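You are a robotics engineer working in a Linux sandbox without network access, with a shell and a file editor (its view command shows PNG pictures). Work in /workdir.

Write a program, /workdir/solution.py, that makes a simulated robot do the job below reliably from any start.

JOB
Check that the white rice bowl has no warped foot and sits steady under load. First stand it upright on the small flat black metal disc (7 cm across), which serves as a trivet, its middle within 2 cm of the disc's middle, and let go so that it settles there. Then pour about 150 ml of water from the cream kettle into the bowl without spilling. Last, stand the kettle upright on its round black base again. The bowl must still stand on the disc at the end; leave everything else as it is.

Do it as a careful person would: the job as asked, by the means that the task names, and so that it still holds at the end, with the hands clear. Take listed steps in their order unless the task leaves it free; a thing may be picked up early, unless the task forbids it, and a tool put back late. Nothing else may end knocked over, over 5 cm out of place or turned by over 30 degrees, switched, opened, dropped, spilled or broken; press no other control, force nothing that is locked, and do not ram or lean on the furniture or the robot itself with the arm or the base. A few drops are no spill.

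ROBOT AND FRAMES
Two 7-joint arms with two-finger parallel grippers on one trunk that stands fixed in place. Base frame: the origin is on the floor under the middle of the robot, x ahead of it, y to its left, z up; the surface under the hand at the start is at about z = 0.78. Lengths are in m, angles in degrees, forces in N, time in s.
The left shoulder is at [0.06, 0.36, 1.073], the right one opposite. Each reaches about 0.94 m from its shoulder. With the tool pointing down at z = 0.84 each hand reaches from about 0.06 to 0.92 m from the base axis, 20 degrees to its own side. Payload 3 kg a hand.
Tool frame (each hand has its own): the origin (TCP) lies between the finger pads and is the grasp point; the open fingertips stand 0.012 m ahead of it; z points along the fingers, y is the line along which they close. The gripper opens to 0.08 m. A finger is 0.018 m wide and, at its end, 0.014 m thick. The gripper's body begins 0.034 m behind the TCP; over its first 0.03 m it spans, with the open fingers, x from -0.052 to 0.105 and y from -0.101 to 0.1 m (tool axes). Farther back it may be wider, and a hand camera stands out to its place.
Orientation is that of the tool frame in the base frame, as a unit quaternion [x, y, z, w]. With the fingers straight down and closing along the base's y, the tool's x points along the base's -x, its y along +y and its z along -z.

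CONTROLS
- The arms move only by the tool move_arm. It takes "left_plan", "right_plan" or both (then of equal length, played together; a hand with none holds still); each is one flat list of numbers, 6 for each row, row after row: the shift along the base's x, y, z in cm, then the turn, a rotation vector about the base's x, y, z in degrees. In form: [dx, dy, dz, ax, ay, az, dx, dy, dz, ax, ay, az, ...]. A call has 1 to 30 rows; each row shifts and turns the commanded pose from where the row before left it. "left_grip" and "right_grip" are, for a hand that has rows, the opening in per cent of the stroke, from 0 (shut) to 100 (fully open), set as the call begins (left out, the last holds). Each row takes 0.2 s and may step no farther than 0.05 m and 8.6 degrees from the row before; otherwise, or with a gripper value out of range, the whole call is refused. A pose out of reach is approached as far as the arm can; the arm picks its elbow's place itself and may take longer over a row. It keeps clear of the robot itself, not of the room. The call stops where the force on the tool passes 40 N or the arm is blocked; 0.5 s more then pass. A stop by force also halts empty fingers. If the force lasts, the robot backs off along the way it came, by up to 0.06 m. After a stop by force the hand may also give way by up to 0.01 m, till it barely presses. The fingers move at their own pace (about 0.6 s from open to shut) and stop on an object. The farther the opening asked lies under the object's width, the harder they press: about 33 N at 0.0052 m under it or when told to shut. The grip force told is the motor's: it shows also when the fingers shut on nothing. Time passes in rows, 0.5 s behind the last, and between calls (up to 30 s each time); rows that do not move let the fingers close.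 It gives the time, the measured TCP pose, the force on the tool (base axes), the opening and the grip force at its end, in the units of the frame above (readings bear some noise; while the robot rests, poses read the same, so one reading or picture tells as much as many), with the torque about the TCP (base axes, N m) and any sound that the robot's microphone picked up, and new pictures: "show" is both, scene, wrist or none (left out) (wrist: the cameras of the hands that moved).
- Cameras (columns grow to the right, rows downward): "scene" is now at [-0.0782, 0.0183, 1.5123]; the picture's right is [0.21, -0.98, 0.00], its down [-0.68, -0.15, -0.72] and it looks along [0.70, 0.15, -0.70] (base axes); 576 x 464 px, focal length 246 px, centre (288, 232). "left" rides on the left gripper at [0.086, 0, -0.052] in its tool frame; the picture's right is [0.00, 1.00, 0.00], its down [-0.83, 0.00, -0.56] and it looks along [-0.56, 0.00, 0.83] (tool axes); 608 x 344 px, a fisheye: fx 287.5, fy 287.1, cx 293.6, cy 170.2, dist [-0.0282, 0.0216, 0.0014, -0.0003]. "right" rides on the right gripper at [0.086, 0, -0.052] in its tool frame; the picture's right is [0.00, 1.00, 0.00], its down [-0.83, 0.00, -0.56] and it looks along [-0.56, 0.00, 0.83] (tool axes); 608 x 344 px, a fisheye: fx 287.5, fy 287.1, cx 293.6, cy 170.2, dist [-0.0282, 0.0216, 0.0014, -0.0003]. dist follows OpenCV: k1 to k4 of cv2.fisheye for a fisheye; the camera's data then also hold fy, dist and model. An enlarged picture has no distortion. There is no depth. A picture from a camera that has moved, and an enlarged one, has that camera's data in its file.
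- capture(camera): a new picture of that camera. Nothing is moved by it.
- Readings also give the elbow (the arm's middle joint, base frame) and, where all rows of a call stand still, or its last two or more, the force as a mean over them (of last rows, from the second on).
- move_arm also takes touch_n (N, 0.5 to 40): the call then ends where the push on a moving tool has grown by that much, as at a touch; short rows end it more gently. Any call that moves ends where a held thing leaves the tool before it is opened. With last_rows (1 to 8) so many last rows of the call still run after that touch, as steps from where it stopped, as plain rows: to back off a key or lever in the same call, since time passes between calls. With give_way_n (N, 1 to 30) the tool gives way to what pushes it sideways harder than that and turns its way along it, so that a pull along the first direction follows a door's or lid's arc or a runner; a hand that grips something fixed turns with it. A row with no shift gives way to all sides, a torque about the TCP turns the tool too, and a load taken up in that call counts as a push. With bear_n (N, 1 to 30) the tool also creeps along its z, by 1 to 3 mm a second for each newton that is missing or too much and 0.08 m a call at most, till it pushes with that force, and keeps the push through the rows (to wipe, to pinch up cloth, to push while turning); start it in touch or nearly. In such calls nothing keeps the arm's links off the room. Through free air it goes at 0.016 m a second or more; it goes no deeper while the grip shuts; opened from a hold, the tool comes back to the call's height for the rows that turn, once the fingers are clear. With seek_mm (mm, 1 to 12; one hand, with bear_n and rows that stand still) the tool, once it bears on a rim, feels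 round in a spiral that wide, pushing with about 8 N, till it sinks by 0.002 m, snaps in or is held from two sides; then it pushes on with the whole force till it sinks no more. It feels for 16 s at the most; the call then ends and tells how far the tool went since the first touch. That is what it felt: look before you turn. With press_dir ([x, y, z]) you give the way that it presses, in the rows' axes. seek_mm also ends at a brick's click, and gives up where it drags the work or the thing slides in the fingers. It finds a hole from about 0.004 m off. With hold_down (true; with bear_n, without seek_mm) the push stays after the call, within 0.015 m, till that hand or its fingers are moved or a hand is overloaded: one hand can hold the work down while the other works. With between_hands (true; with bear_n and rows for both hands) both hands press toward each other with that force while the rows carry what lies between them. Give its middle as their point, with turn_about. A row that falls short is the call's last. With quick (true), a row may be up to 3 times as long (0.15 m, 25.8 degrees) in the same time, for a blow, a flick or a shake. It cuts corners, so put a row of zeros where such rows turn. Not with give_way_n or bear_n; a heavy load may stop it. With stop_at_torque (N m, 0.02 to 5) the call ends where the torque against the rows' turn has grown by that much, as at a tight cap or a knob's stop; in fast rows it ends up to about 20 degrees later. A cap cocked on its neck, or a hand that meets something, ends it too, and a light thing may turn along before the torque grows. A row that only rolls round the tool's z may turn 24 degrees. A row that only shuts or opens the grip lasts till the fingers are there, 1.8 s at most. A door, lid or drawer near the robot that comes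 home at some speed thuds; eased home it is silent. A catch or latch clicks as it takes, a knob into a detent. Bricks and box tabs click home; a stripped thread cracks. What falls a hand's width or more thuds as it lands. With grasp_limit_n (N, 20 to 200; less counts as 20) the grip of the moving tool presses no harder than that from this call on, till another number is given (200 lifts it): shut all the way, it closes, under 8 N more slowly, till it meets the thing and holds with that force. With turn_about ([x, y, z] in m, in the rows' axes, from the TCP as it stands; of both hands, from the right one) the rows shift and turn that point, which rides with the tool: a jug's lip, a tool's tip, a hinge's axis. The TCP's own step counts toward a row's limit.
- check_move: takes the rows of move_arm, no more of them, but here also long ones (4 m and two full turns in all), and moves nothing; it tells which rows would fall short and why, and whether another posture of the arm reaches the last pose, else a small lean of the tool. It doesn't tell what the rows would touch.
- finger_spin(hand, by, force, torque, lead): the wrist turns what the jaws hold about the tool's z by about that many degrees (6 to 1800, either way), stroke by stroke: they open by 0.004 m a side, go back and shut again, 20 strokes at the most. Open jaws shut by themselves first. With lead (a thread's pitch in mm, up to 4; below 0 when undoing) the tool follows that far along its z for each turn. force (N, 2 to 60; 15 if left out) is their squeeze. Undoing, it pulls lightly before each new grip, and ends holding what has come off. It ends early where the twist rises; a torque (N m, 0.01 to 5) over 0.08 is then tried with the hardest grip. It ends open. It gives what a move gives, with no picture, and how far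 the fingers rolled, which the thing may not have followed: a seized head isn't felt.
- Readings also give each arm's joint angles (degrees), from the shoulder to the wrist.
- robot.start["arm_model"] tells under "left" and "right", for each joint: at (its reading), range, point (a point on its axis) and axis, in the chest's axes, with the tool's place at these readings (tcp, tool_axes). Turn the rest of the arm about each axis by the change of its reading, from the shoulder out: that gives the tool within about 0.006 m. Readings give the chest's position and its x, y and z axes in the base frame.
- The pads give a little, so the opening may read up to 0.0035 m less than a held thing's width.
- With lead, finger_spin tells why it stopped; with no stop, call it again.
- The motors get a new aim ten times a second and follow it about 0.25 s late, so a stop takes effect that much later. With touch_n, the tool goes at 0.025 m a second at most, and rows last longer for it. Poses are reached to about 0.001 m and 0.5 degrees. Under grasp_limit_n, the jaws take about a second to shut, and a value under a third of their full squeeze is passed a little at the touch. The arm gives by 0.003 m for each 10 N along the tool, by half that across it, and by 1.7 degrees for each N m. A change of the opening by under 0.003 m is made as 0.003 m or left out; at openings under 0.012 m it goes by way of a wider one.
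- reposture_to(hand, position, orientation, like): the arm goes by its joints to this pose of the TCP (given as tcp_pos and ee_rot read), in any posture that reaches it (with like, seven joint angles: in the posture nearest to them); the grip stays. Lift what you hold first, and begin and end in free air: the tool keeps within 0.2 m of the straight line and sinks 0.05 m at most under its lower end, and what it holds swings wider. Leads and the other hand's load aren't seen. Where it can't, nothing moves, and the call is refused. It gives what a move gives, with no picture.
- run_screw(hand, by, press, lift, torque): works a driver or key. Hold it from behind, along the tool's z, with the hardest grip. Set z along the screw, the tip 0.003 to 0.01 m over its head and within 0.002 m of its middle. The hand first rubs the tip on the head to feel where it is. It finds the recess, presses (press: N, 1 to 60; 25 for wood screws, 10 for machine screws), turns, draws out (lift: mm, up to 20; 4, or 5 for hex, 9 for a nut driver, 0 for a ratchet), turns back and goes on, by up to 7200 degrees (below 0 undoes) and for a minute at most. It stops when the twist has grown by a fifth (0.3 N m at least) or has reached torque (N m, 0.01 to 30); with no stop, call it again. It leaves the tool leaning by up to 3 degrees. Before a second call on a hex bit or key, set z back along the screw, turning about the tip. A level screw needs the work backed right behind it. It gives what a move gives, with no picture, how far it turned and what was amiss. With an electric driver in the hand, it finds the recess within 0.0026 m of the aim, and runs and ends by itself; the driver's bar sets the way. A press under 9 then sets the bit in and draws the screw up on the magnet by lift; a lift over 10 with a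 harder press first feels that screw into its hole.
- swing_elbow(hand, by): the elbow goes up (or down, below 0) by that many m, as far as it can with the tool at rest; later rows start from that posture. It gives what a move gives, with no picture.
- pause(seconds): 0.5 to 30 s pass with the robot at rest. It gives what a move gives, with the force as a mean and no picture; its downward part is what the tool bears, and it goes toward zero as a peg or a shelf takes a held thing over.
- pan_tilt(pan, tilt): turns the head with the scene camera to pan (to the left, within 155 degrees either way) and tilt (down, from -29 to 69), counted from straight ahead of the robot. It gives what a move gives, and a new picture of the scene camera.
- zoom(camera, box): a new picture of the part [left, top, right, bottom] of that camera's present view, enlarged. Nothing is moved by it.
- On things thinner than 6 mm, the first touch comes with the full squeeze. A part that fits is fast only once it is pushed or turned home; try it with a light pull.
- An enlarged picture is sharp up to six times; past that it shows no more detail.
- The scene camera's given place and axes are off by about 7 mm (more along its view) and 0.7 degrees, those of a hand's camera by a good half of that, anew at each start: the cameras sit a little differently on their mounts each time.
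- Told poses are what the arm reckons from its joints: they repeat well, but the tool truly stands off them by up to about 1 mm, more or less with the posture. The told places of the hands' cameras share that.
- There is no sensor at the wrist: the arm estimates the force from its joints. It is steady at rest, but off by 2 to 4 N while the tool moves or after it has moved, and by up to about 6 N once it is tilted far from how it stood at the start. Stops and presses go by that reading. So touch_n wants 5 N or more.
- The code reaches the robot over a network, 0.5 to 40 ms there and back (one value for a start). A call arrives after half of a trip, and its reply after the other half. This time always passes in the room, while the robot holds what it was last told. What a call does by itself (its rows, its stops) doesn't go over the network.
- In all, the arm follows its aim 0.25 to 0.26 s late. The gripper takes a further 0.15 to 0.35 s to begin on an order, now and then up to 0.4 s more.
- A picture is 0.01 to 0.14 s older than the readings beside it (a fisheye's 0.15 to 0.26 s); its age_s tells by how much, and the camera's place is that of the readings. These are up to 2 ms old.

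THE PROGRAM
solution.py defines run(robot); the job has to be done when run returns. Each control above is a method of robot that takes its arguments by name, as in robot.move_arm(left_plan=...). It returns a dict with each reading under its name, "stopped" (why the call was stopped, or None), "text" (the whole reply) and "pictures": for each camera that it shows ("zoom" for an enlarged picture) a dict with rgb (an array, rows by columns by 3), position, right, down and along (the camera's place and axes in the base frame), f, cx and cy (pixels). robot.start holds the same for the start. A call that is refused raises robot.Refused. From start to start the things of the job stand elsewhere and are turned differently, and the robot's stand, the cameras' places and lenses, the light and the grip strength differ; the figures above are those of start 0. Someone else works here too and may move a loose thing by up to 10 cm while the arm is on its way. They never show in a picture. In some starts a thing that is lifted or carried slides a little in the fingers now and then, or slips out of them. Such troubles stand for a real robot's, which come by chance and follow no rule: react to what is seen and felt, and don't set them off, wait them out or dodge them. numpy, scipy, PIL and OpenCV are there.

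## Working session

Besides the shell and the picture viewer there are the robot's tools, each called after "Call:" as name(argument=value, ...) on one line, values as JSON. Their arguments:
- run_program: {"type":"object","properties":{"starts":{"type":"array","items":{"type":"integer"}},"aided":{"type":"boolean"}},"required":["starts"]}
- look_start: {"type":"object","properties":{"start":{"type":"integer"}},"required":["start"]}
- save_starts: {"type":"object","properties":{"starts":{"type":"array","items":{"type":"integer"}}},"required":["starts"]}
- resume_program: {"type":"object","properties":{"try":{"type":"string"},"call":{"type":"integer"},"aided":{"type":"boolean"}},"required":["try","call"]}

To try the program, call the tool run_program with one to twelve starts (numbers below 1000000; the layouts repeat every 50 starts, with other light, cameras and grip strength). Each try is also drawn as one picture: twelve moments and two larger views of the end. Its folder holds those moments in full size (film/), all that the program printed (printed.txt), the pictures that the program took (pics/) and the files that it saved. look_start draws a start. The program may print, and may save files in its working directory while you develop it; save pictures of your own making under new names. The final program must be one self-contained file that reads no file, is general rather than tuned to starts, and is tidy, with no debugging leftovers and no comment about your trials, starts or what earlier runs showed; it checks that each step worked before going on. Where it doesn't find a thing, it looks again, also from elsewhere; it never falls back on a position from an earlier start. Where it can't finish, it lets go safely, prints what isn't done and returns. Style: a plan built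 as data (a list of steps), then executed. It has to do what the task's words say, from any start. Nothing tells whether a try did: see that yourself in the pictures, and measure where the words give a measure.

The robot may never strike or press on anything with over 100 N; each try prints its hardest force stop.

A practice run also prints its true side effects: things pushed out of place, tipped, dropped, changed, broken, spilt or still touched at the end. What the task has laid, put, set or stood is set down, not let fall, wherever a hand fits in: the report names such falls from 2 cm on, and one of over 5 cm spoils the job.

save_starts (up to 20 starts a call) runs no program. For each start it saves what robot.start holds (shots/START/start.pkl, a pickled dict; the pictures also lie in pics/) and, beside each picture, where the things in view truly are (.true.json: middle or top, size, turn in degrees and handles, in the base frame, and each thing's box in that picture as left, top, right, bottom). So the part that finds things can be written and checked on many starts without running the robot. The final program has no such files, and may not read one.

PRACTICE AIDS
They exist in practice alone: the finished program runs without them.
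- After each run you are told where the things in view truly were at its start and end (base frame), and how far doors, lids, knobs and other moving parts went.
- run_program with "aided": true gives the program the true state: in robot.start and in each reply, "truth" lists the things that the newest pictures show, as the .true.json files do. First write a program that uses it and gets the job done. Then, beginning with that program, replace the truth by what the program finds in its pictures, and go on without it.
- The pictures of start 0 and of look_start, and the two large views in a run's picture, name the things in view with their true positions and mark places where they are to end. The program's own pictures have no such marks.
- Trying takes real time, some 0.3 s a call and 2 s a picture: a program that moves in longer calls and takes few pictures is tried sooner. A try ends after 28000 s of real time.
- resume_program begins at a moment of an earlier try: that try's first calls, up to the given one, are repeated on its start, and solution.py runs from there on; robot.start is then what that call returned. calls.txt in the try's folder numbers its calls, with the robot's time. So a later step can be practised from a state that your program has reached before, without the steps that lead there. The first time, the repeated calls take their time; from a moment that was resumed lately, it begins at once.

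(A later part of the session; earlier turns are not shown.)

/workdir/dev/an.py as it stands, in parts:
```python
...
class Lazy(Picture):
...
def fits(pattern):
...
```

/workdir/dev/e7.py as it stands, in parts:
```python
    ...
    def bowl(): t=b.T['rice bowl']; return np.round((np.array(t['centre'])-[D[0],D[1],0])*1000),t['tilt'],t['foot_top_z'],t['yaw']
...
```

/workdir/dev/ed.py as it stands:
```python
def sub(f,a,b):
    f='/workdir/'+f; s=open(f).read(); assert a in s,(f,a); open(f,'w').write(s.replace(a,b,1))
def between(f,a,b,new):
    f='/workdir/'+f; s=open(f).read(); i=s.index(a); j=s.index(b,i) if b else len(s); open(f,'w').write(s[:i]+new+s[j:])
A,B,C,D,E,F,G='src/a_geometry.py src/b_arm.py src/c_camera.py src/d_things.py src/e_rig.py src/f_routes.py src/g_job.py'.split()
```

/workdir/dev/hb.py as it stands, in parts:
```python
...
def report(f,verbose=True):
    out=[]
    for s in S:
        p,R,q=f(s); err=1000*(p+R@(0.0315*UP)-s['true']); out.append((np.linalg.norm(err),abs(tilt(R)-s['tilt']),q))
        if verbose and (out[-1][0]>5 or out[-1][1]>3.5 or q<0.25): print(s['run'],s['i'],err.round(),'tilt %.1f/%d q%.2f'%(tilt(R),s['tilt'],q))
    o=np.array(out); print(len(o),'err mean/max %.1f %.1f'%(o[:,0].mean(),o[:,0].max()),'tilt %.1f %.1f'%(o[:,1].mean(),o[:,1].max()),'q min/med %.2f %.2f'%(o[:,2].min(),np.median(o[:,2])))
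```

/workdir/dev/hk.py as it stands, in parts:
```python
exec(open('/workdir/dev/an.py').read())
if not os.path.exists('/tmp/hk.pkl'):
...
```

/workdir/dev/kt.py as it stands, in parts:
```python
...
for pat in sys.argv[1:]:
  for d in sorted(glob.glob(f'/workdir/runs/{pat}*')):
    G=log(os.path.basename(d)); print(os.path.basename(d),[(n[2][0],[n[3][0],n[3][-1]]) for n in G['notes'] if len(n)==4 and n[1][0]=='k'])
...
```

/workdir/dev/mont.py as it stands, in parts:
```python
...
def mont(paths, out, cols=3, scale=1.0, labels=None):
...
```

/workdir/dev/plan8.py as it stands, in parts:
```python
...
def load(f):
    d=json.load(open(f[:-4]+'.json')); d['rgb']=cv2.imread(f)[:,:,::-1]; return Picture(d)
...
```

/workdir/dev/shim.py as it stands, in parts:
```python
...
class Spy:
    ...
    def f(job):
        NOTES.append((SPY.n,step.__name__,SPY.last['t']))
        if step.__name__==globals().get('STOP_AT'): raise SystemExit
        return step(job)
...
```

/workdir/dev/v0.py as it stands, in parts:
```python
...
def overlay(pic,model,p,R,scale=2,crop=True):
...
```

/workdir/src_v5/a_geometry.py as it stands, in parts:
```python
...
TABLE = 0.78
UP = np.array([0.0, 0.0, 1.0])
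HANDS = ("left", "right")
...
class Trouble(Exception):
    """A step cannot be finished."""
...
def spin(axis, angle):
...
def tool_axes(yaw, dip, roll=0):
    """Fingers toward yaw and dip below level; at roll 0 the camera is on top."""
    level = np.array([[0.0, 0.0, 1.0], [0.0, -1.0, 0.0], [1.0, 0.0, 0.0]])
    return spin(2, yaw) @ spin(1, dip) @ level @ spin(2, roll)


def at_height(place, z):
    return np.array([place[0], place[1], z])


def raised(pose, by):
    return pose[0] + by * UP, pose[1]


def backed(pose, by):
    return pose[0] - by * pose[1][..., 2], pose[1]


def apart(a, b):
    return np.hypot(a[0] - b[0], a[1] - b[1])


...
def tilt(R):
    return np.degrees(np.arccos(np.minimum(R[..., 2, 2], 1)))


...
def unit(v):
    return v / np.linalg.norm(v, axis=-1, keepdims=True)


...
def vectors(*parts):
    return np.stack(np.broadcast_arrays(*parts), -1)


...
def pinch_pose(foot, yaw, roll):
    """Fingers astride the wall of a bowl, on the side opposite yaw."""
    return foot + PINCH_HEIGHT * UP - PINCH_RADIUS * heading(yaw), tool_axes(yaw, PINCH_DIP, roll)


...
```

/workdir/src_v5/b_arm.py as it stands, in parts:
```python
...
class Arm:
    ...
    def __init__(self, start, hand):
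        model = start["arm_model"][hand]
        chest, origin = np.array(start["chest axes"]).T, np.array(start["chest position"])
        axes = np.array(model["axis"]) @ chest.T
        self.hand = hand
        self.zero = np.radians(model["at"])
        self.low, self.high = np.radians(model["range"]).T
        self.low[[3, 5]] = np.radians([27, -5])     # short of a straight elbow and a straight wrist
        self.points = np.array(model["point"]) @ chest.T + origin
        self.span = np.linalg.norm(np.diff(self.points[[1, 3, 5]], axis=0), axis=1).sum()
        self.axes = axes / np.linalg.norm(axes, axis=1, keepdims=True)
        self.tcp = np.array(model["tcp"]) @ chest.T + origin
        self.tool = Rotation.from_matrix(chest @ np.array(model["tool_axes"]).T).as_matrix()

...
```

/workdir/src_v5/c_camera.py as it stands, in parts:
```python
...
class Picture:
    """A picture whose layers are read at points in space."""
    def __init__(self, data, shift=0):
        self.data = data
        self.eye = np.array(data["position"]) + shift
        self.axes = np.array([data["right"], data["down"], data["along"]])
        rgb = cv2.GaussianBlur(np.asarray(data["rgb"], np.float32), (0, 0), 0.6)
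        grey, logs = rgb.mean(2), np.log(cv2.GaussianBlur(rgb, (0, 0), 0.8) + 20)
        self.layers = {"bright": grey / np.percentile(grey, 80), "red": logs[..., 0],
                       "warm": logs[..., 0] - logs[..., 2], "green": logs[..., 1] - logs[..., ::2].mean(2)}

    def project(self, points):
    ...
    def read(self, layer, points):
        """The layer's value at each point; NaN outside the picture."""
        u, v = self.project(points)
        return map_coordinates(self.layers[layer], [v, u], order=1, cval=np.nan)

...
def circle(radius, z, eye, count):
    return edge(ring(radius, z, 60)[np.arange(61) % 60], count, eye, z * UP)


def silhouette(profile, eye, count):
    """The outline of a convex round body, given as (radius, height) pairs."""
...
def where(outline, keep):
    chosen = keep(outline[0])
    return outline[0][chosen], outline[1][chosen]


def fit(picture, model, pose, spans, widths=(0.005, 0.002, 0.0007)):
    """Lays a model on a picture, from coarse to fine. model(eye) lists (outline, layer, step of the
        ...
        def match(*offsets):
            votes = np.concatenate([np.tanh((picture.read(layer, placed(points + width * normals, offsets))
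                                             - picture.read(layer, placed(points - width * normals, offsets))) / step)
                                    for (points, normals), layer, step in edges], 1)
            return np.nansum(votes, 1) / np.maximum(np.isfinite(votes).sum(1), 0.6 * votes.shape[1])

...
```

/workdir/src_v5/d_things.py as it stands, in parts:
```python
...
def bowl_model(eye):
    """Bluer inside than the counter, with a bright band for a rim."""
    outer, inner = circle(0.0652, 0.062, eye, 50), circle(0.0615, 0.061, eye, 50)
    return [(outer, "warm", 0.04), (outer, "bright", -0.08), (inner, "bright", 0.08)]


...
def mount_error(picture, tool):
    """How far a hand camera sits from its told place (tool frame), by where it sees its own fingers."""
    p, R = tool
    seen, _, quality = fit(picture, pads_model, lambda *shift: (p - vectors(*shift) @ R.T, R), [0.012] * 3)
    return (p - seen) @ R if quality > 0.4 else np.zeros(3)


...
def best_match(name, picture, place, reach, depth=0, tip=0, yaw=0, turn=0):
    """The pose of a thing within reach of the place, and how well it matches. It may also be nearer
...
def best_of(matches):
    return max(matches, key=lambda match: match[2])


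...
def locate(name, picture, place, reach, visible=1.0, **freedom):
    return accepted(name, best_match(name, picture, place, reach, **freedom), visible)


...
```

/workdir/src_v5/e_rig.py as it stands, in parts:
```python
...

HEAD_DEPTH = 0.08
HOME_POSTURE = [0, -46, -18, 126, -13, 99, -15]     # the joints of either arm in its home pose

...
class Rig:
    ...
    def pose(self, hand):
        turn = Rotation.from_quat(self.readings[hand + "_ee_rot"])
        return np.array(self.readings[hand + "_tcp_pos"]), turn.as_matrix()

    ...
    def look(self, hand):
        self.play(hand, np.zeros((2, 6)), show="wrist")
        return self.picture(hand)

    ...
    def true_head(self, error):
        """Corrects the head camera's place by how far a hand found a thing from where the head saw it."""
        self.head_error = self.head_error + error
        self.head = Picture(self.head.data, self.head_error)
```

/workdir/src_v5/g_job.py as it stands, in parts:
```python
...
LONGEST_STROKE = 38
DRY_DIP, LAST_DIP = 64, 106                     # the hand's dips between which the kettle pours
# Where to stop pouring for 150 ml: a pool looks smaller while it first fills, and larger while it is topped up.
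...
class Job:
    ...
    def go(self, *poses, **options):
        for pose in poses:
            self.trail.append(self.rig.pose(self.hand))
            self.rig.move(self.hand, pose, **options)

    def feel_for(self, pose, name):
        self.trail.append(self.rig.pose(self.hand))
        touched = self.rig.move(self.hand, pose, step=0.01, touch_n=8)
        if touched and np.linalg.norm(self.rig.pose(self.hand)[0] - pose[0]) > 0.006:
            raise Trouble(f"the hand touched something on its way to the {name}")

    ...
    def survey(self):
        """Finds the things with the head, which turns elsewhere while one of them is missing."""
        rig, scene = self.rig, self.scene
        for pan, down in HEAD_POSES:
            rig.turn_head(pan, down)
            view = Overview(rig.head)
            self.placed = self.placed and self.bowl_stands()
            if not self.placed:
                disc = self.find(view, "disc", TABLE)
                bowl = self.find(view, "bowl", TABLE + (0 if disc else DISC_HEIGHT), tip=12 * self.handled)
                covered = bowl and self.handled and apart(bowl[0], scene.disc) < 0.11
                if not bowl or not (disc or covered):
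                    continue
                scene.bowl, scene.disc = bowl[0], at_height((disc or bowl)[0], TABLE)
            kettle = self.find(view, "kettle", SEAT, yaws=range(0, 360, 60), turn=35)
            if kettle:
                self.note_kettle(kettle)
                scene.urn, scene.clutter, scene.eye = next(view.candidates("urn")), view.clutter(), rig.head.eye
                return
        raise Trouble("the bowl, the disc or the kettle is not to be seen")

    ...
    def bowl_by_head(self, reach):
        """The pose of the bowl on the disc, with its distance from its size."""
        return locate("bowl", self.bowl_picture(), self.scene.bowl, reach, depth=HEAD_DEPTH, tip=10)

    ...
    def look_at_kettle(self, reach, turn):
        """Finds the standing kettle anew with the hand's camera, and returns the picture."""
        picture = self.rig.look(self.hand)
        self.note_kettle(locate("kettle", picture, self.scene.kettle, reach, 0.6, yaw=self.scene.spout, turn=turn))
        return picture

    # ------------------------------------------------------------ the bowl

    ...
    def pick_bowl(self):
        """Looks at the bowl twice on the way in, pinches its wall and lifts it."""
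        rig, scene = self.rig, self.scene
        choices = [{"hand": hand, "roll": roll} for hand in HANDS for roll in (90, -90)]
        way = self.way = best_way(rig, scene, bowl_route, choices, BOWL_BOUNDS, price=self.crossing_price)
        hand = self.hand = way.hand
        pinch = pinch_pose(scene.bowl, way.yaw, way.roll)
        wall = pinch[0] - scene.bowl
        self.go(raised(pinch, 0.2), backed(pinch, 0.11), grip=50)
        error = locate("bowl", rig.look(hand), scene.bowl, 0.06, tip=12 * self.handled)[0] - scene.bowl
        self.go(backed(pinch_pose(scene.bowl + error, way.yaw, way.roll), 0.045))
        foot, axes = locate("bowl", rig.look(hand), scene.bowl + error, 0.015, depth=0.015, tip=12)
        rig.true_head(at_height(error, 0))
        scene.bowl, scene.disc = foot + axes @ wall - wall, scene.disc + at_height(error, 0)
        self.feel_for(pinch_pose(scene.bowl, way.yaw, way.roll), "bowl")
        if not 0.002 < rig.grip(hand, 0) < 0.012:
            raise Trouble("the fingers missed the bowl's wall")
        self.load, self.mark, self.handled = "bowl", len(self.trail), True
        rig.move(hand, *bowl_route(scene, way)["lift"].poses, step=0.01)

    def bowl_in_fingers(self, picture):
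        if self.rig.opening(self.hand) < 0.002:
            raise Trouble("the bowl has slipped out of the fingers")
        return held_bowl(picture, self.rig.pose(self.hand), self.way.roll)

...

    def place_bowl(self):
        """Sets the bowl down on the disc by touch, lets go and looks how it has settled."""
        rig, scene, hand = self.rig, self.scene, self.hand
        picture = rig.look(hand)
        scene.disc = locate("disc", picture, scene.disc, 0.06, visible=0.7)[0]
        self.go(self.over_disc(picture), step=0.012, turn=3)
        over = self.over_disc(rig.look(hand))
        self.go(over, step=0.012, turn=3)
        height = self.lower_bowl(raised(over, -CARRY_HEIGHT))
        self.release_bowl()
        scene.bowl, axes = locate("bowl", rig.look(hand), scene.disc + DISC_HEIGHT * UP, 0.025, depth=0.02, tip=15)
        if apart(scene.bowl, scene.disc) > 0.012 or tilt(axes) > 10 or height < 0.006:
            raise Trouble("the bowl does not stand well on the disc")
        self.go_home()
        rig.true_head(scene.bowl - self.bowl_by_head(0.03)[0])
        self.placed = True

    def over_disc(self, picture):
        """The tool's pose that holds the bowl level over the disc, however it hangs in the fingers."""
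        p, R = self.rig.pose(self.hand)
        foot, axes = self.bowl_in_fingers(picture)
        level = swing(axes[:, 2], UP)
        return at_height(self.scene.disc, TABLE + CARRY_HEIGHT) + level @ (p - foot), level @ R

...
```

View /tmp/m.png

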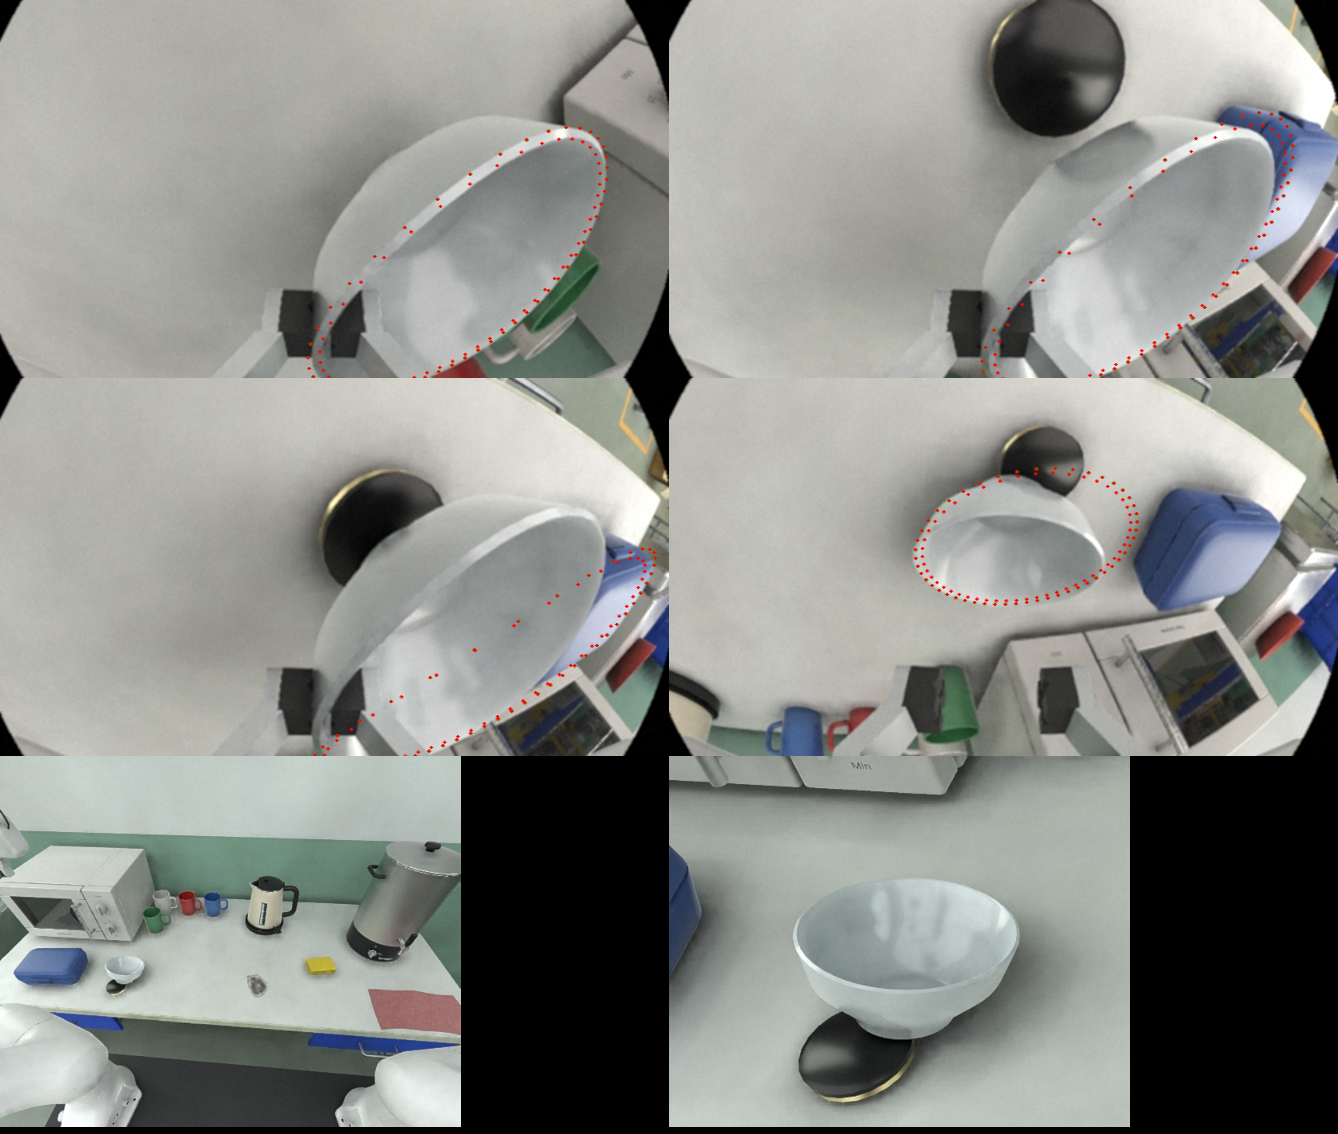

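```bash
cd /workdir; export OMP_NUM_THREADS=1; cat > dev/hb2.py <<'P'
exec(open('/workdir/dev/an.py').read())
import os
def build(pats):
    S=[]
    for pat in pats:
        for d in sorted(glob.glob(f'/workdir/runs/{pat}*')):
            for e in fits(os.path.basename(d)):
                if e['tag']=='bowl' and 'true' in e and np.count_nonzero(e['spans'])==5 and ('over_disc' in e['line'] or 'bowl_in_fingers' in e['line']):
                    h=min(HANDS,key=lambda h:np.linalg.norm(np.subtract(e['rd'][h+'_tcp_pos'],e['pic']['position']))); T=tool(e['rd'],h)
                    roll=min((90,-90),key=lambda r:np.linalg.norm(T[1]@pinch_pose(np.zeros(3),0,r)[1].T-e['guess'][1]))
                    S.append(dict(run=e['run'],i=e['i'],pic=e['pic'],eye=e['eye'],axes=e['axes'],tool=T,roll=roll,true=e['true'],tilt=e['tilt'],guess=e['guess'],result=e['result'],line=e['line']))
    return S
if not os.path.exists('/tmp/hb2.pkl'):
    pickle.dump(build(['028','030','033','034','035','036','037','040','041','043','044','045','046','047','048','049','059','06']),open('/tmp/hb2.pkl','wb'))
S=pickle.load(open('/tmp/hb2.pkl','rb'))
for s in S: s['P']=Lazy(s['pic'],s['eye'],s['axes'])
def report(f,verbose=True,S=S):
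    out=[]
    for s in S:
        p,R,q=s['fit']=f(s); err=1000*(p+R@(0.0315*UP)-s['true']); out.append((np.linalg.norm(err[:2]),abs(err[2]),abs(tilt(R)-s['tilt']),q)); s['P'].__dict__.pop('layers',None)
        if verbose and (out[-1][0]>5 or out[-1][2]>3.5 or q<0.3): print(s['run'],s['i'],err.round(),'tilt %.1f/%d q%.2f'%(tilt(R),s['tilt'],q))
    o=np.array(out); print(len(o),'xy mean/max %.1f %.1f'%(o[:,0].mean(),o[:,0].max()),'z %.1f %.1f'%(o[:,1].mean(),o[:,1].max()),'tilt %.1f %.1f'%(o[:,2].mean(),o[:,2].max()),'q min/10/med %.2f %.2f %.2f'%(o[:,3].min(),np.quantile(o[:,3],.1),np.median(o[:,3])),flush=True)
    return o
def held(s,model=None,spans=[20,4,0.007,0.002,0.015],widths=(0.002,0.001,0.0007)):
    tool=s['tool']; wall,axes=pinch_pose(np.zeros(3),0,s['roll'])
    def pose(swung, leaning, dx, dy, dz):
        R = tool[1] @ spin(1, swung) @ spin(0, leaning) @ axes.T
        return tool[0] + vectors(dx, dy, dz + 0.009) @ tool[1].T - R @ wall, R
    return fit(s['P'],model or bowl_model,pose,spans,widths)
P
cat > /tmp/e.py <<'P'
exec(open('/workdir/dev/hb2.py').read())
t=time.time(); report(held); print(time.time()-t, len({s['run'] for s in S}))
P
python /tmp/e.py
```

```text
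046_start102 13 [-4. -4.  4.] tilt 0.7/1 q0.39
047_start137 36 [-5.  2.  5.] tilt 1.5/1 q0.42
059_start226 13 [-9. -4.  7.] tilt 1.8/0 q0.33
58 xy mean/max 2.5 9.8 z 1.7 6.8 tilt 0.5 1.8 q min/10/med 0.32 0.38 0.46
19.44399333000183 17
```

```bash
cd /workdir; export OMP_NUM_THREADS=1; cat >> dev/hb2.py <<'P'
_init=Picture.__init__
FOLD=0.2
def _new(self,data,shift=0):
    _init(self,data,shift); L=self.layers
    L['tint']=np.abs(L['warm']-np.median(L['warm'][L['bright']>0.8])+FOLD)
Picture.__init__=_new
WALL=[(0.026,0.001),(0.0385,0.016),(0.0505,0.029),(0.0585,0.041),(0.0623,0.051),(0.0652,0.062)]
def m_tint(eye):
    outer, inner = circle(0.0652, 0.062, eye, 50), circle(0.0615, 0.061, eye, 50)
    return [(outer, "tint", 0.04), (outer, "bright", -0.08), (inner, "bright", 0.08)]
def m_sil(eye):
    outer, inner = circle(0.0652, 0.062, eye, 50), circle(0.0615, 0.061, eye, 50)
    return [(silhouette(WALL,eye,60), "tint", 0.04), (outer, "bright", -0.08), (inner, "bright", 0.08)]
P
cat > /tmp/e.py <<'P'
exec(open('/workdir/dev/hb2.py').read())
for m in (m_tint,m_sil): print(m.__name__); report(lambda s:held(s,m))
T=[s for s in S if s['run'].startswith('059')][1:]+S[5:50:15]
ims=[]
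for s in T:
    P=s['P']; im=overlay(P,m_sil,*s['fit'][:2],1,False); t=np.uint8(np.clip(P.layers['tint']*600,0,255)); ims+=[im,cv2.cvtColor(t,cv2.COLOR_GRAY2BGR)]
mont(ims,'/tmp/m.png',4,0.62)
P
python /tmp/e.py
```

```text
m_tint
046_start102 13 [-4. -4.  4.] tilt 0.7/1 q0.39
046_start44 14 [-5. -1.  4.] tilt 1.6/1 q0.46
047_start137 36 [-5.  2.  5.] tilt 1.5/1 q0.42
58 xy mean/max 2.4 5.8 z 1.9 4.8 tilt 0.5 1.6 q min/10/med 0.32 0.39 0.47
m_sil
048_start153 13 [-5.  3.  3.] tilt 0.8/1 q0.43
58 xy mean/max 2.2 5.7 z 1.8 3.6 tilt 0.5 1.9 q min/10/med 0.31 0.36 0.44
```

View /tmp/m.png

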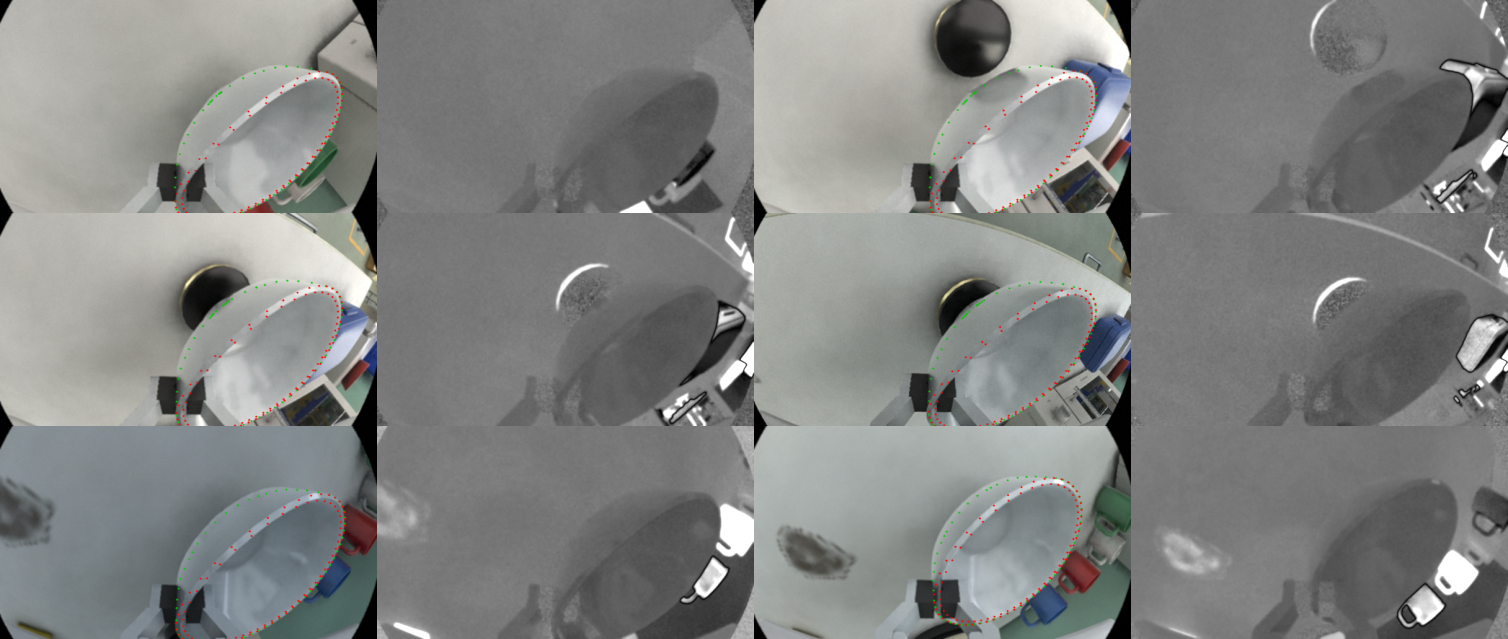

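```bash
cd /workdir; export OMP_NUM_THREADS=1; cat runs/058_start226/pics/048_left.json | head -c 900; echo; cat > dev/hb3.py <<'P'
exec(open('/workdir/dev/hb2.py').read())
import json
CAM=np.array([[0,1,0],[-0.83,0,-0.56],[-0.56,0,0.83]]); CAM=unit(CAM)
def loadd(f):
    d=json.load(open(f[:-4]+'.json')); d['rgb']=cv2.imread(f)[:,:,::-1].copy(); return d
def tool_of(d):
    R=np.array([d['right'],d['down'],d['along']]).T@CAM; R=Rotation.from_matrix(R).as_matrix(); return np.array(d['position'])-R@[0.086,0,-0.052],R
if not os.path.exists('/tmp/hb3.pkl'):
    U=[]; seen=set()
    for d in sorted(glob.glob('/workdir/runs/0[3-9]*'))[::-1]:
        s=int(d.split('start')[1])
        if s in seen or not os.path.exists(d+'/pics/000_left.json'): continue
        M={}; n=0
        for f in sorted(glob.glob(d+'/pics/*_left.png')+glob.glob(d+'/pics/*_right.png')):
            j=json.load(open(f[:-4]+'.json')); 
            if 'position' not in j: continue
            p,R=tool_of(j); h=f.split('_')[-1][:-4]
            if not(0.85<p[2]<0.9 and R[2,2]<-0.85): continue
            D=loadd(f); P=Picture(D)
            if P.read('bright',p+np.array([[0.009,0.007,-0.003],[0.009,-0.007,-0.003]])@R.T).min()>0.45: continue
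            if h not in M: D0=loadd(f'{d}/pics/000_{h}.png'); M[h]=mount_error(Picture(D0),tool_of(D0))
            roll=90 if (R[2,1]*tool_axes(0,73,90)[2,1])>0 else -90
            U.append(dict(run=os.path.basename(d),i=os.path.basename(f),f=f,eye=P.eye+R@M[h],axes=P.axes,tool=(p,R),roll=roll)); n+=1
            if n>=4: break
        if n: seen.add(s)
    pickle.dump(U,open('/tmp/hb3.pkl','wb'))
U=pickle.load(open('/tmp/hb3.pkl','rb'))
def pic(u): return Picture(loadd(u['f']),u['eye']-np.array(json.load(open(u['f'][:-4]+'.json'))['position']))
P
cat > /tmp/e.py <<'P'
exec(open('/workdir/dev/hb3.py').read()); print(len(U),len({u['run'] for u in U}))
ims=[]
for u in U[2::6][:40]: ims.append(cv2.imread(u['f'])[:,200:])
mont(ims,'/tmp/m.png',8,0.45)
P
python /tmp/e.py
```

```text
{"position": [0.3633, 0.3837, 0.92], "right": [-0.1624, 0.9408, 0.2977], "down": [0.846, -0.0225, 0.5328], "along": [0.5079, 0.3384, -0.7922], "f": 287.5, "cx": 293.6, "cy": 170.2, "fy": 287.1, "dist": [-0.0282, 0.0216, 0.0014, -0.0003], "model": "fisheye", "age_s": 0.231}
193 66
```

View /tmp/m.png

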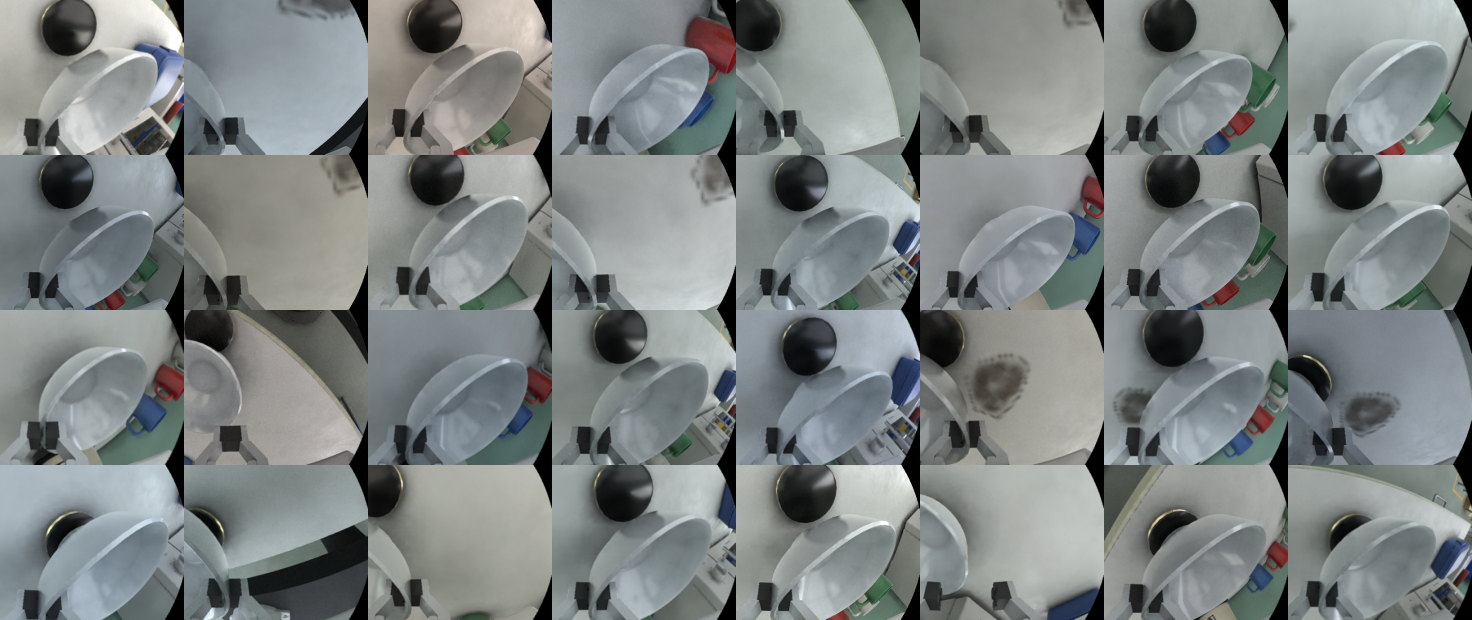

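```bash
cd /workdir; export OMP_NUM_THREADS=1; cat >> dev/hb3.py <<'P'
def _new2(self,data,shift=0):
    _init(self,data,shift); L=self.layers; light=L['bright']>0.8
    warm,green=(L[n]-np.median(L[n][light]) for n in('warm','green'))
    L['tint']=np.where(np.hypot(warm+0.04,1.5*green)>0.16,0.12,warm)
Picture.__init__=_new2
def m_both(eye):
    outer, inner = circle(0.0652, 0.062, eye, 50), circle(0.0615, 0.061, eye, 50); s=silhouette(WALL,eye,50)
    return [(s, "tint", 0.04), (where(s,lambda p:p[:,2]<0.058), "bright", -0.08),(outer, "bright", -0.08), (inner, "bright", 0.08)]
def two(s,m): return best_of([held(s,m,[5,2,0.004,0.002,0.004]),held(s,m)])
VAR={'now':held,'tint':lambda s:held(s,m_tint),'sil':lambda s:held(s,m_sil),'both':lambda s:held(s,m_both),'two_now':lambda s:two(s,None),'two_both':lambda s:two(s,m_both)}
P
cat > /tmp/e.py <<'P'
exec(open('/workdir/dev/hb3.py').read())
R={}
for k,u in enumerate(U):
    u['P']=pic(u)
    for n in sys.argv[2:]:
        R[n,k]=[]
        for _ in range(2):
            p,A,q=VAR[n](u); R[n,k].append(np.r_[(p-u['tool'][0])@u['tool'][1],q,tilt(A)])
    del u['P']
pickle.dump(R,open(sys.argv[1],'wb'))
for n in sys.argv[2:]: print(n,end=' '); report(VAR[n],False)
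P
python /tmp/e.py /tmp/r1.pkl now tint two_both > /tmp/o1.txt 2>&1 & python /tmp/e.py /tmp/r2.pkl sil both two_now > /tmp/o2.txt 2>&1 & sleep 575; cat /tmp/o1.txt /tmp/o2.txt
```

```text
now 58 xy mean/max 2.5 10.2 z 1.9 14.0 tilt 0.6 6.7 q min/10/med 0.31 0.38 0.46
sil 58 xy mean/max 2.1 7.4 z 1.8 4.0 tilt 0.5 1.9 q min/10/med 0.31 0.39 0.48
both 58 xy mean/max 3.0 7.2 z 2.5 19.0 tilt 0.8 13.4 q min/10/med 0.30 0.35 0.45
```

```bash
cd /workdir; export OMP_NUM_THREADS=1; sleep 45; cat /tmp/o1.txt /tmp/o2.txt; cat > /tmp/e2.py <<'P'
import pickle,numpy as np,sys
U=pickle.load(open('/tmp/hb3.pkl','rb')); R={}
for f in sys.argv[1:]: R.update(pickle.load(open(f,'rb')))
N=list(dict.fromkeys(n for n,k in R)); ref={k:np.median([r[:3] for n in N for r in R[n,k]],0) for k in range(len(U))}
good=[k for k in ref if np.median([r[3] for n in N for r in R[n,k]])>0.27]; print(len(good),[(U[k]['run'][9:],U[k]['i'][:3]) for k in ref if k not in good])
for n in N:
    d=np.array([[np.linalg.norm(r[:3]-ref[k]) for r in R[n,k]] for k in good])*1000
    # spread within a run
    sp=[]
    for run in {u['run'] for u in U}:
        ks=[k for k in good if U[k]['run']==run]
        if len(ks)>1: X=np.array([r[:3] for k in ks for r in R[n,k]]); sp+=list(1000*np.linalg.norm(X-np.median(X,0),axis=1))
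    print(n,'med %.1f >4: %d >7: %d'%(np.median(d),(d>4).sum(),(d>7).sum()),'spread med %.1f 90%% %.1f'%(np.median(sp),np.quantile(sp,.9)),[(U[good[i]]['run'][9:],U[good[i]]['i'][:3],int(d[i].max())) for i in np.flatnonzero(d.max(1)>6)])
P
python /tmp/e2.py /tmp/r1.pkl /tmp/r2.pkl
```

```text
now 58 xy mean/max 2.5 10.2 z 1.9 14.0 tilt 0.6 6.7 q min/10/med 0.31 0.38 0.46
tint 58 xy mean/max 2.2 5.8 z 1.9 4.7 tilt 0.5 1.3 q min/10/med 0.32 0.42 0.52
sil 58 xy mean/max 2.1 7.4 z 1.8 4.0 tilt 0.5 1.9 q min/10/med 0.31 0.39 0.48
both 58 xy mean/max 3.0 7.2 z 2.5 19.0 tilt 0.8 13.4 q min/10/med 0.30 0.35 0.45
two_now 58 xy mean/max 2.5 9.5 z 2.0 19.7 tilt 0.7 14.0 q min/10/med 0.32 0.38 0.46
188 [('242', '017'), ('137', '030'), ('125', '029'), ('129', '035'), ('114', '017')]
now med 0.4 >4: 11 >7: 5 spread med 0.9 90% 2.9 [('226', '030', 8), ('226', '033', 20), ('138', '044', 7), ('109', '025', 7)]
tint med 0.3 >4: 6 >7: 0 spread med 0.9 90% 2.9 [('205', '032', 6)]
two_both med 1.1 >4: 53 >7: 3 spread med 1.1 90% 3.6 [('244', '026', 6), ('242', '026', 6), ('95', '022', 8), ('49', '026', 6), ('153', '027', 6), ('123', '031', 22), ('102', '033', 6)]
sil med 0.6 >4: 24 >7: 3 spread med 0.7 90% 3.0 [('205', '032', 6), ('244', '030', 6), ('123', '031', 19), ('138', '044', 7)]
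both med 1.0 >4: 52 >7: 6 spread med 1.1 90% 3.5 [('226', '033', 18), ('244', '026', 6), ('242', '026', 6), ('95', '022', 8), ('49', '026', 6), ('153', '027', 6), ('123', '031', 22), ('123', '033', 22), ('102', '033', 6), ('122', '025', 6)]
two_now med 0.4 >4: 12 >7: 2 spread med 1.0 90% 3.4 [('226', '030', 8), ('109', '023', 6), ('109', '025', 7)]
```

```bash
cd /workdir; export OMP_NUM_THREADS=1; python - <<'P'
import glob,re,numpy as np
seen={}
for f in sorted(glob.glob('runs/*/printed.txt')):
    for l in open(f):
        m=re.match(r'MOVED (.*?) (\[.*?\]) (\[.*?\]) call (\d+)',l)
        if m and int(m[4])<22:
            a,b=np.array(eval(m[2])),np.array(eval(m[3])); seen[f.split('start')[1][:-12],m[1]]=(round(1000*np.linalg.norm(a-b)),int(m[4]))
print(seen)
P
cat > /tmp/e.py <<'P'
exec(open('/workdir/dev/an.py').read())
E=[]
for pat in ['028','030','033','034','035','036','037','040','041','043','046','047','048','049','053','056','057','059']:
    for d in sorted(glob.glob(f'/workdir/runs/{pat}*')):
        F=[e for e in fits(os.path.basename(d)) if e['tag']=='bowl']
        P=[e for e in F if e['line']=='pick_bowl' and e['q']>0.27]
        if P: print(P[0]['run'][9:],round(1000*np.linalg.norm((P[0]['result'][0]-P[0]['guess'][0])[:2])),end='; ')
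        for e in F:
            if 'over_disc' in e['line'] or 'in_fingers' in e['line'] or e['q']<0.2: continue
            E.append({k:e.get(k) for k in('run','i','line','pic','eye','axes','guess','spans','result','true','tilt','hand')})
pickle.dump(E,open('/tmp/bb.pkl','wb')); print(len(E))
P
python /tmp/e.py; ls -la /tmp/bb.pkl
```

```text
{('50', 'mug'): (126, 9), ('54', 'mug'): (250, 15), ('107', 'burner cap'): (8, 19), ('115', 'burner cap'): (9, 19), ('119', 'rice bowl'): (60, 10), ('138', 'rice bowl'): (79, 13), ('125', 'rice bowl'): (59, 13), ('121', 'rice bowl'): (58, 13), ('112', 'rice bowl'): (27, 14), ('117', 'rice bowl'): (39, 14), ('129', 'rice bowl'): (13, 14), ('132', 'rice bowl'): (6, 16), ('135', 'rice bowl'): (23, 14), ('139', 'rice bowl'): (59, 13), ('170', 'rice bowl'): (20, 15)}
100 15; 101 11; 102 3; 104 14; 105 14; 106 12; 107 9; 108 18; 105 14; 109 19; 113 14; 121 33; 125 8; 137 10; 105 13; 109 19; 121 33; 126 10; 105 14; 109 19; 110 7; 118 17; 121 33; 111 17; 112 9; 114 12; 115 8; 116 4; 117 15; 119 25; 120 17; 122 18; 123 15; 124 15; 127 5; 128 10; 129 6; 130 28; 131 5; 132 9; 134 9; 135 21; 136 16; 138 5; 139 6; 113 14; 133 4; 102 3; 125 8; 121 33; 156 9; 159 6; 163 9; 171 3; 175 22; 102 3; 121 33; 44 7; 123 19; 137 11; 94 8; 153 12; 170 16; 170 16; 181 17; Traceback (most recent call last):
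  File "/tmp/e.py", line 6, in <module>
    P=[e for e in F if e['line']=='pick_bowl' and e['q']>0.27]
                                                  ~^^^^^
KeyError: 'q'
ls: cannot access '/tmp/bb.pkl': No such file or directory
```

```bash
cd /workdir; export OMP_NUM_THREADS=1; cat > /tmp/e.py <<'P'
exec(open('/workdir/dev/an.py').read())
E=[]
for pat in ['028','030','033','034','035','036','037','040','041','043','046','047','048','049','053','056','057','059']:
    for d in sorted(glob.glob(f'/workdir/runs/{pat}*')):
        for e in fits(os.path.basename(d)):
            if e['tag']!='bowl' or 'over_disc' in e['line'] or 'in_fingers' in e['line'] or e['result'][2]<0.2: continue
            e['pic']=dict(e['pic']); e['pic']['rgb']=cv2.imencode('.png',np.uint8(e['pic']['rgb']))[1]
            E.append({k:e.get(k) for k in('run','i','line','pic','eye','axes','guess','spans','result','true','tilt','hand')})
pickle.dump(E,open('/tmp/bb.pkl','wb')); print(len(E))
import collections; print(collections.Counter((e['line'],e['hand'],len(e['spans'])) for e in E))
P
python /tmp/e.py; ls -la /tmp/bb.pkl
python - <<'P'
exec(open('dev/ed.py').read())
sub(C,'''        self.layers = {"bright": grey / np.percentile(grey, 80), "red": logs[..., 0],
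                       "warm": logs[..., 0] - logs[..., 2], "green": logs[..., 1] - logs[..., ::2].mean(2)}
''','''        bright = grey / np.percentile(grey, 80)
        warm, green = logs[..., 0] - logs[..., 2], logs[..., 1] - logs[..., ::2].mean(2)
        # The tint is the warmth of what is nearly white. Any strong colour, blue too, counts as warm.
        tint, greenness = (layer - np.median(layer[bright > 0.8]) for layer in (warm, green))
        tint[np.hypot(tint + 0.04, 1.5 * greenness) > 0.16] = 0.12
        self.layers = {"bright": bright, "red": logs[..., 0], "warm": warm, "green": green, "tint": tint}
''')
sub(D,'(outer, "warm", 0.04)','(outer, "tint", 0.04)')
P
cat > /tmp/e.py <<'P'
exec(open('/workdir/dev/an.py').read())
import collections
E=[e for e in pickle.load(open('/tmp/bb.pkl','rb')) if len(e['spans'])==6][int(sys.argv[1])::4]
out=[]
for e in E:
    d=dict(e['pic']); d['rgb']=cv2.imdecode(d['rgb'],1); P=Picture(d,e['eye']-np.array(d['position'])); s=e['spans']; r={}
    tint=P.layers['tint']
    for n,l in(('warm',P.layers['warm']),('tint',tint)):
        P.layers['tint']=l; r[n]=best_match('bowl',P,e['guess'][0],s[0],s[2],s[3])
    out.append((e['run'],e['i'],e['line'],e['hand'],e['true'],e['result'],r,e['eye']))
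pickle.dump(out,open(f'/tmp/bo{sys.argv[1]}.pkl','wb'))
P
python /tmp/e.py 0 & python /tmp/e.py 1; wait
```

```text
788
Counter({('survey/bowl_stands', False, 6): 230, ('pick_bowl', True, 6): 167, ('survey/find', False, 6): 94, ('place_bowl', True, 6): 75, ('place_bowl/bowl_by_head', False, 6): 59, ('pour/follow_bowl', False, 2): 43, ('lift_kettle/bowl_by_head', False, 6): 32, ('plan_again/bowl_by_head', False, 6): 30, ('carry_kettle', False, 2): 25, ('turn_kettle', False, 6): 19, ('place_bowl', False, 6): 14})
-rw-r--r-- 1 agent agent 233311142 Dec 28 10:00 /tmp/bb.pkl
```

```bash
cd /workdir; export OMP_NUM_THREADS=1; cat > /tmp/e2.py <<'P'
exec(open('/workdir/dev/an.py').read())
import collections
O=sum((pickle.load(open(f'/tmp/bo{k}.pkl','rb')) for k in(0,1)),[]); G=collections.defaultdict(list)
for run,i,line,hand,true,res,r,eye in O:
    mid={n:x[0]+x[1]@(0.0315*UP) for n,x in r.items()}; dd=1000*np.linalg.norm(mid['warm']-mid['tint'])
    err={n:1000*np.linalg.norm(m-true) if true is not None else np.nan for n,m in mid.items()}
    G[line,hand].append((r['warm'][2],r['tint'][2],dd,err['warm'],err['tint']))
    if (dd>6 or r['tint'][2]<r['warm'][2]-0.05) and max(r['warm'][2],r['tint'][2])>0.27: print(run,i,line,'q %.2f %.2f d%.0f err %.0f %.0f'%G[line,hand][-1])
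for k,v in G.items():
    v=np.array(v); v=v[v[:,:2].max(1)>0.27]; print(k,len(v),'q min',v[:,:2].min(0).round(2),'med',np.nanmedian(v,0).round(2))
P
python /tmp/e2.py 2>&1 | grep -v Warn
```

```text
028_start105 1 survey/find q 0.51 0.57 d10 err 26 17
034_start105 1 survey/find q 0.51 0.57 d9 err 25 17
036_start139 11 survey/find q 0.52 0.62 d8 err 14 21
('survey/find', False) 42 q min [0.48 0.48] med [ 0.53  0.54  0.03 14.27 17.01]
('place_bowl', False) 6 q min [0.51 0.51] med [ 0.61  0.61  0.03 15.33 15.32]
('pick_bowl', True) 96 q min [0.34 0.34] med [0.45 0.46 0.01 2.58 2.58]
('survey/bowl_stands', False) 111 q min [0.46 0.46] med [0.6  0.6  0.03 5.17 5.16]
('place_bowl', True) 34 q min [0.45 0.45] med [0.58 0.58 0.01 4.33 4.32]
('lift_kettle/bowl_by_head', False) 18 q min [0.52 0.52] med [0.58 0.58 0.03 5.34 5.32]
('place_bowl/bowl_by_head', False) 25 q min [0.47 0.47] med [ 0.58  0.58  0.03 15.   15.04]
('plan_again/bowl_by_head', False) 16 q min [0.52 0.52] med [0.58 0.58 0.03 3.67 3.73]
('turn_kettle', False) 10 q min [0.53 0.53] med [ 0.62  0.62  0.02 20.36 20.35]
```

```bash
cd /workdir; export OMP_NUM_THREADS=1; python - <<'P'
exec(open('dev/ed.py').read())
sub(G,'''DRY_DIP, LAST_DIP''','''LEANING = 30                                    # how far a bowl may lean once it has been put down badly
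DRY_DIP, LAST_DIP''')
sub(G,'tip=12 * self.handled)\n                covered','tip=LEANING * self.handled)\n                covered')
sub(G,'''                scene.bowl, scene.disc = bowl[0], at_height((disc or bowl)[0], TABLE)
''','''                scene.bowl, scene.disc = bowl[0], disc[0] if disc else scene.disc
''')
between(G,'        error = locate("bowl", rig.look(hand), scene.bowl, 0.06','        self.feel_for(pinch_pose(scene.bowl','''        unsure = {"depth": 0.025, "tip": LEANING} if self.handled else {}
        seen = locate("bowl", rig.look(hand), scene.bowl, 0.06, **unsure)[0]
        if apart(seen, scene.bowl) < HEAD_ERROR and not self.handled:
            error = at_height(seen - scene.bowl, 0)
            rig.true_head(error)
            scene.disc = scene.disc + error
        self.go(backed(pinch_pose(seen, way.yaw, way.roll), 0.045))
        foot, axes = locate("bowl", rig.look(hand), seen, 0.015, **unsure or {"depth": 0.015, "tip": 12})
        scene.bowl = foot + axes @ wall - wall
''')
between(G,'    def place_bowl(self):','        self.go(self.over_disc(picture)','''    def look_for_disc(self):
        """Finds the disc past the held bowl, from higher up if the bowl hides it. Returns the picture."""
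        for rise, reach in ((0, 0.06), (0.04, 0.08)):
            self.go(raised(self.rig.pose(self.hand), rise), step=0.012, show="wrist")
            picture = self.rig.picture(self.hand)
            with suppress(Trouble):
                self.scene.disc = locate("disc", picture, self.scene.disc, reach, visible=0.7)[0]
                return picture
        raise Trouble("the disc is not where it should be")

    def place_bowl(self):
        """Sets the bowl down on the disc by touch, lets go and looks how it has settled."""
        rig, scene, hand = self.rig, self.scene, self.hand
        picture = self.look_for_disc()
''')
sub(G,'''            self.go(raised(self.rig.pose(self.hand), rise), step=0.012, show="wrist")
            picture = self.rig.picture(self.hand)
''','''            picture = self.rig.look(self.hand)
''')
sub(G,'''        for rise, reach in ((0, 0.06), (0.04, 0.08)):
''','''        for reach in (0.06, 0.07, 0.08):
''')
sub(G,'''                return picture
        raise Trouble("the disc''','''                return picture
            self.go(raised(self.rig.pose(self.hand), 0.025), step=0.012)
        raise Trouble("the disc''')
sub(G,'self.bowl_by_head(0.03)[0])','self.bowl_by_head(HEAD_ERROR)[0])')
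sub(E,'''HEAD_DEPTH = 0.08
''','''HEAD_ERROR, HEAD_DEPTH = 0.04, 0.08                 # how far the head may be off, across and along its view
''')
P
awk 'length>120' src/*.py; cat > /tmp/e.py <<'P'
exec(open('/workdir/dev/an.py').read())
for e in fits('059'):
    if e['tag']=='bowl' and e['i']>=15 and np.linalg.norm(e['guess'][0]-e['true'])<0.09:
        for tip in (30,):
            o=[]
            for k in range(4):
                p,R,q=best_match('bowl',e['P'],e['guess'][0],0.06 if e['hand'] else 0.04,0.025 if e['hand'] else 0.08,tip); o.append('q%.2f t%.0f %s'%(q,tilt(R),(1000*(p+R@(0.0315*UP)-e['true'])).round()))
            print(e['i'],e['hand'],o)
P
python /tmp/e.py
```

```text
15 True ['q0.41 t25 [-2.  1.  4.]', 'q0.41 t25 [-2.  1.  4.]', 'q0.41 t25 [-2.  1.  4.]', 'q0.41 t25 [-2.  1.  4.]']
19 False ['q0.47 t24 [-11.  -8.  11.]', 'q0.47 t24 [-11.  -8.  11.]', 'q0.47 t24 [-11.  -8.  11.]', 'q0.47 t24 [-11.  -8.  11.]']
24 False ['q0.45 t23 [-9. -4.  8.]', 'q0.45 t23 [-9. -4.  8.]', 'q0.45 t23 [-9. -4.  8.]', 'q0.45 t23 [-9. -4.  8.]']
29 False ['q0.48 t23 [-6. -3.  5.]', 'q0.48 t24 [-6. -3.  5.]', 'q0.48 t23 [-6. -3.  5.]', 'q0.48 t24 [-6. -3.  5.]']
34 False ['q0.47 t23 [-8. -3.  9.]', 'q0.47 t23 [-8. -3.  9.]', 'q0.47 t23 [-8. -3.  9.]', 'q0.47 t23 [-8. -3.  9.]']
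```

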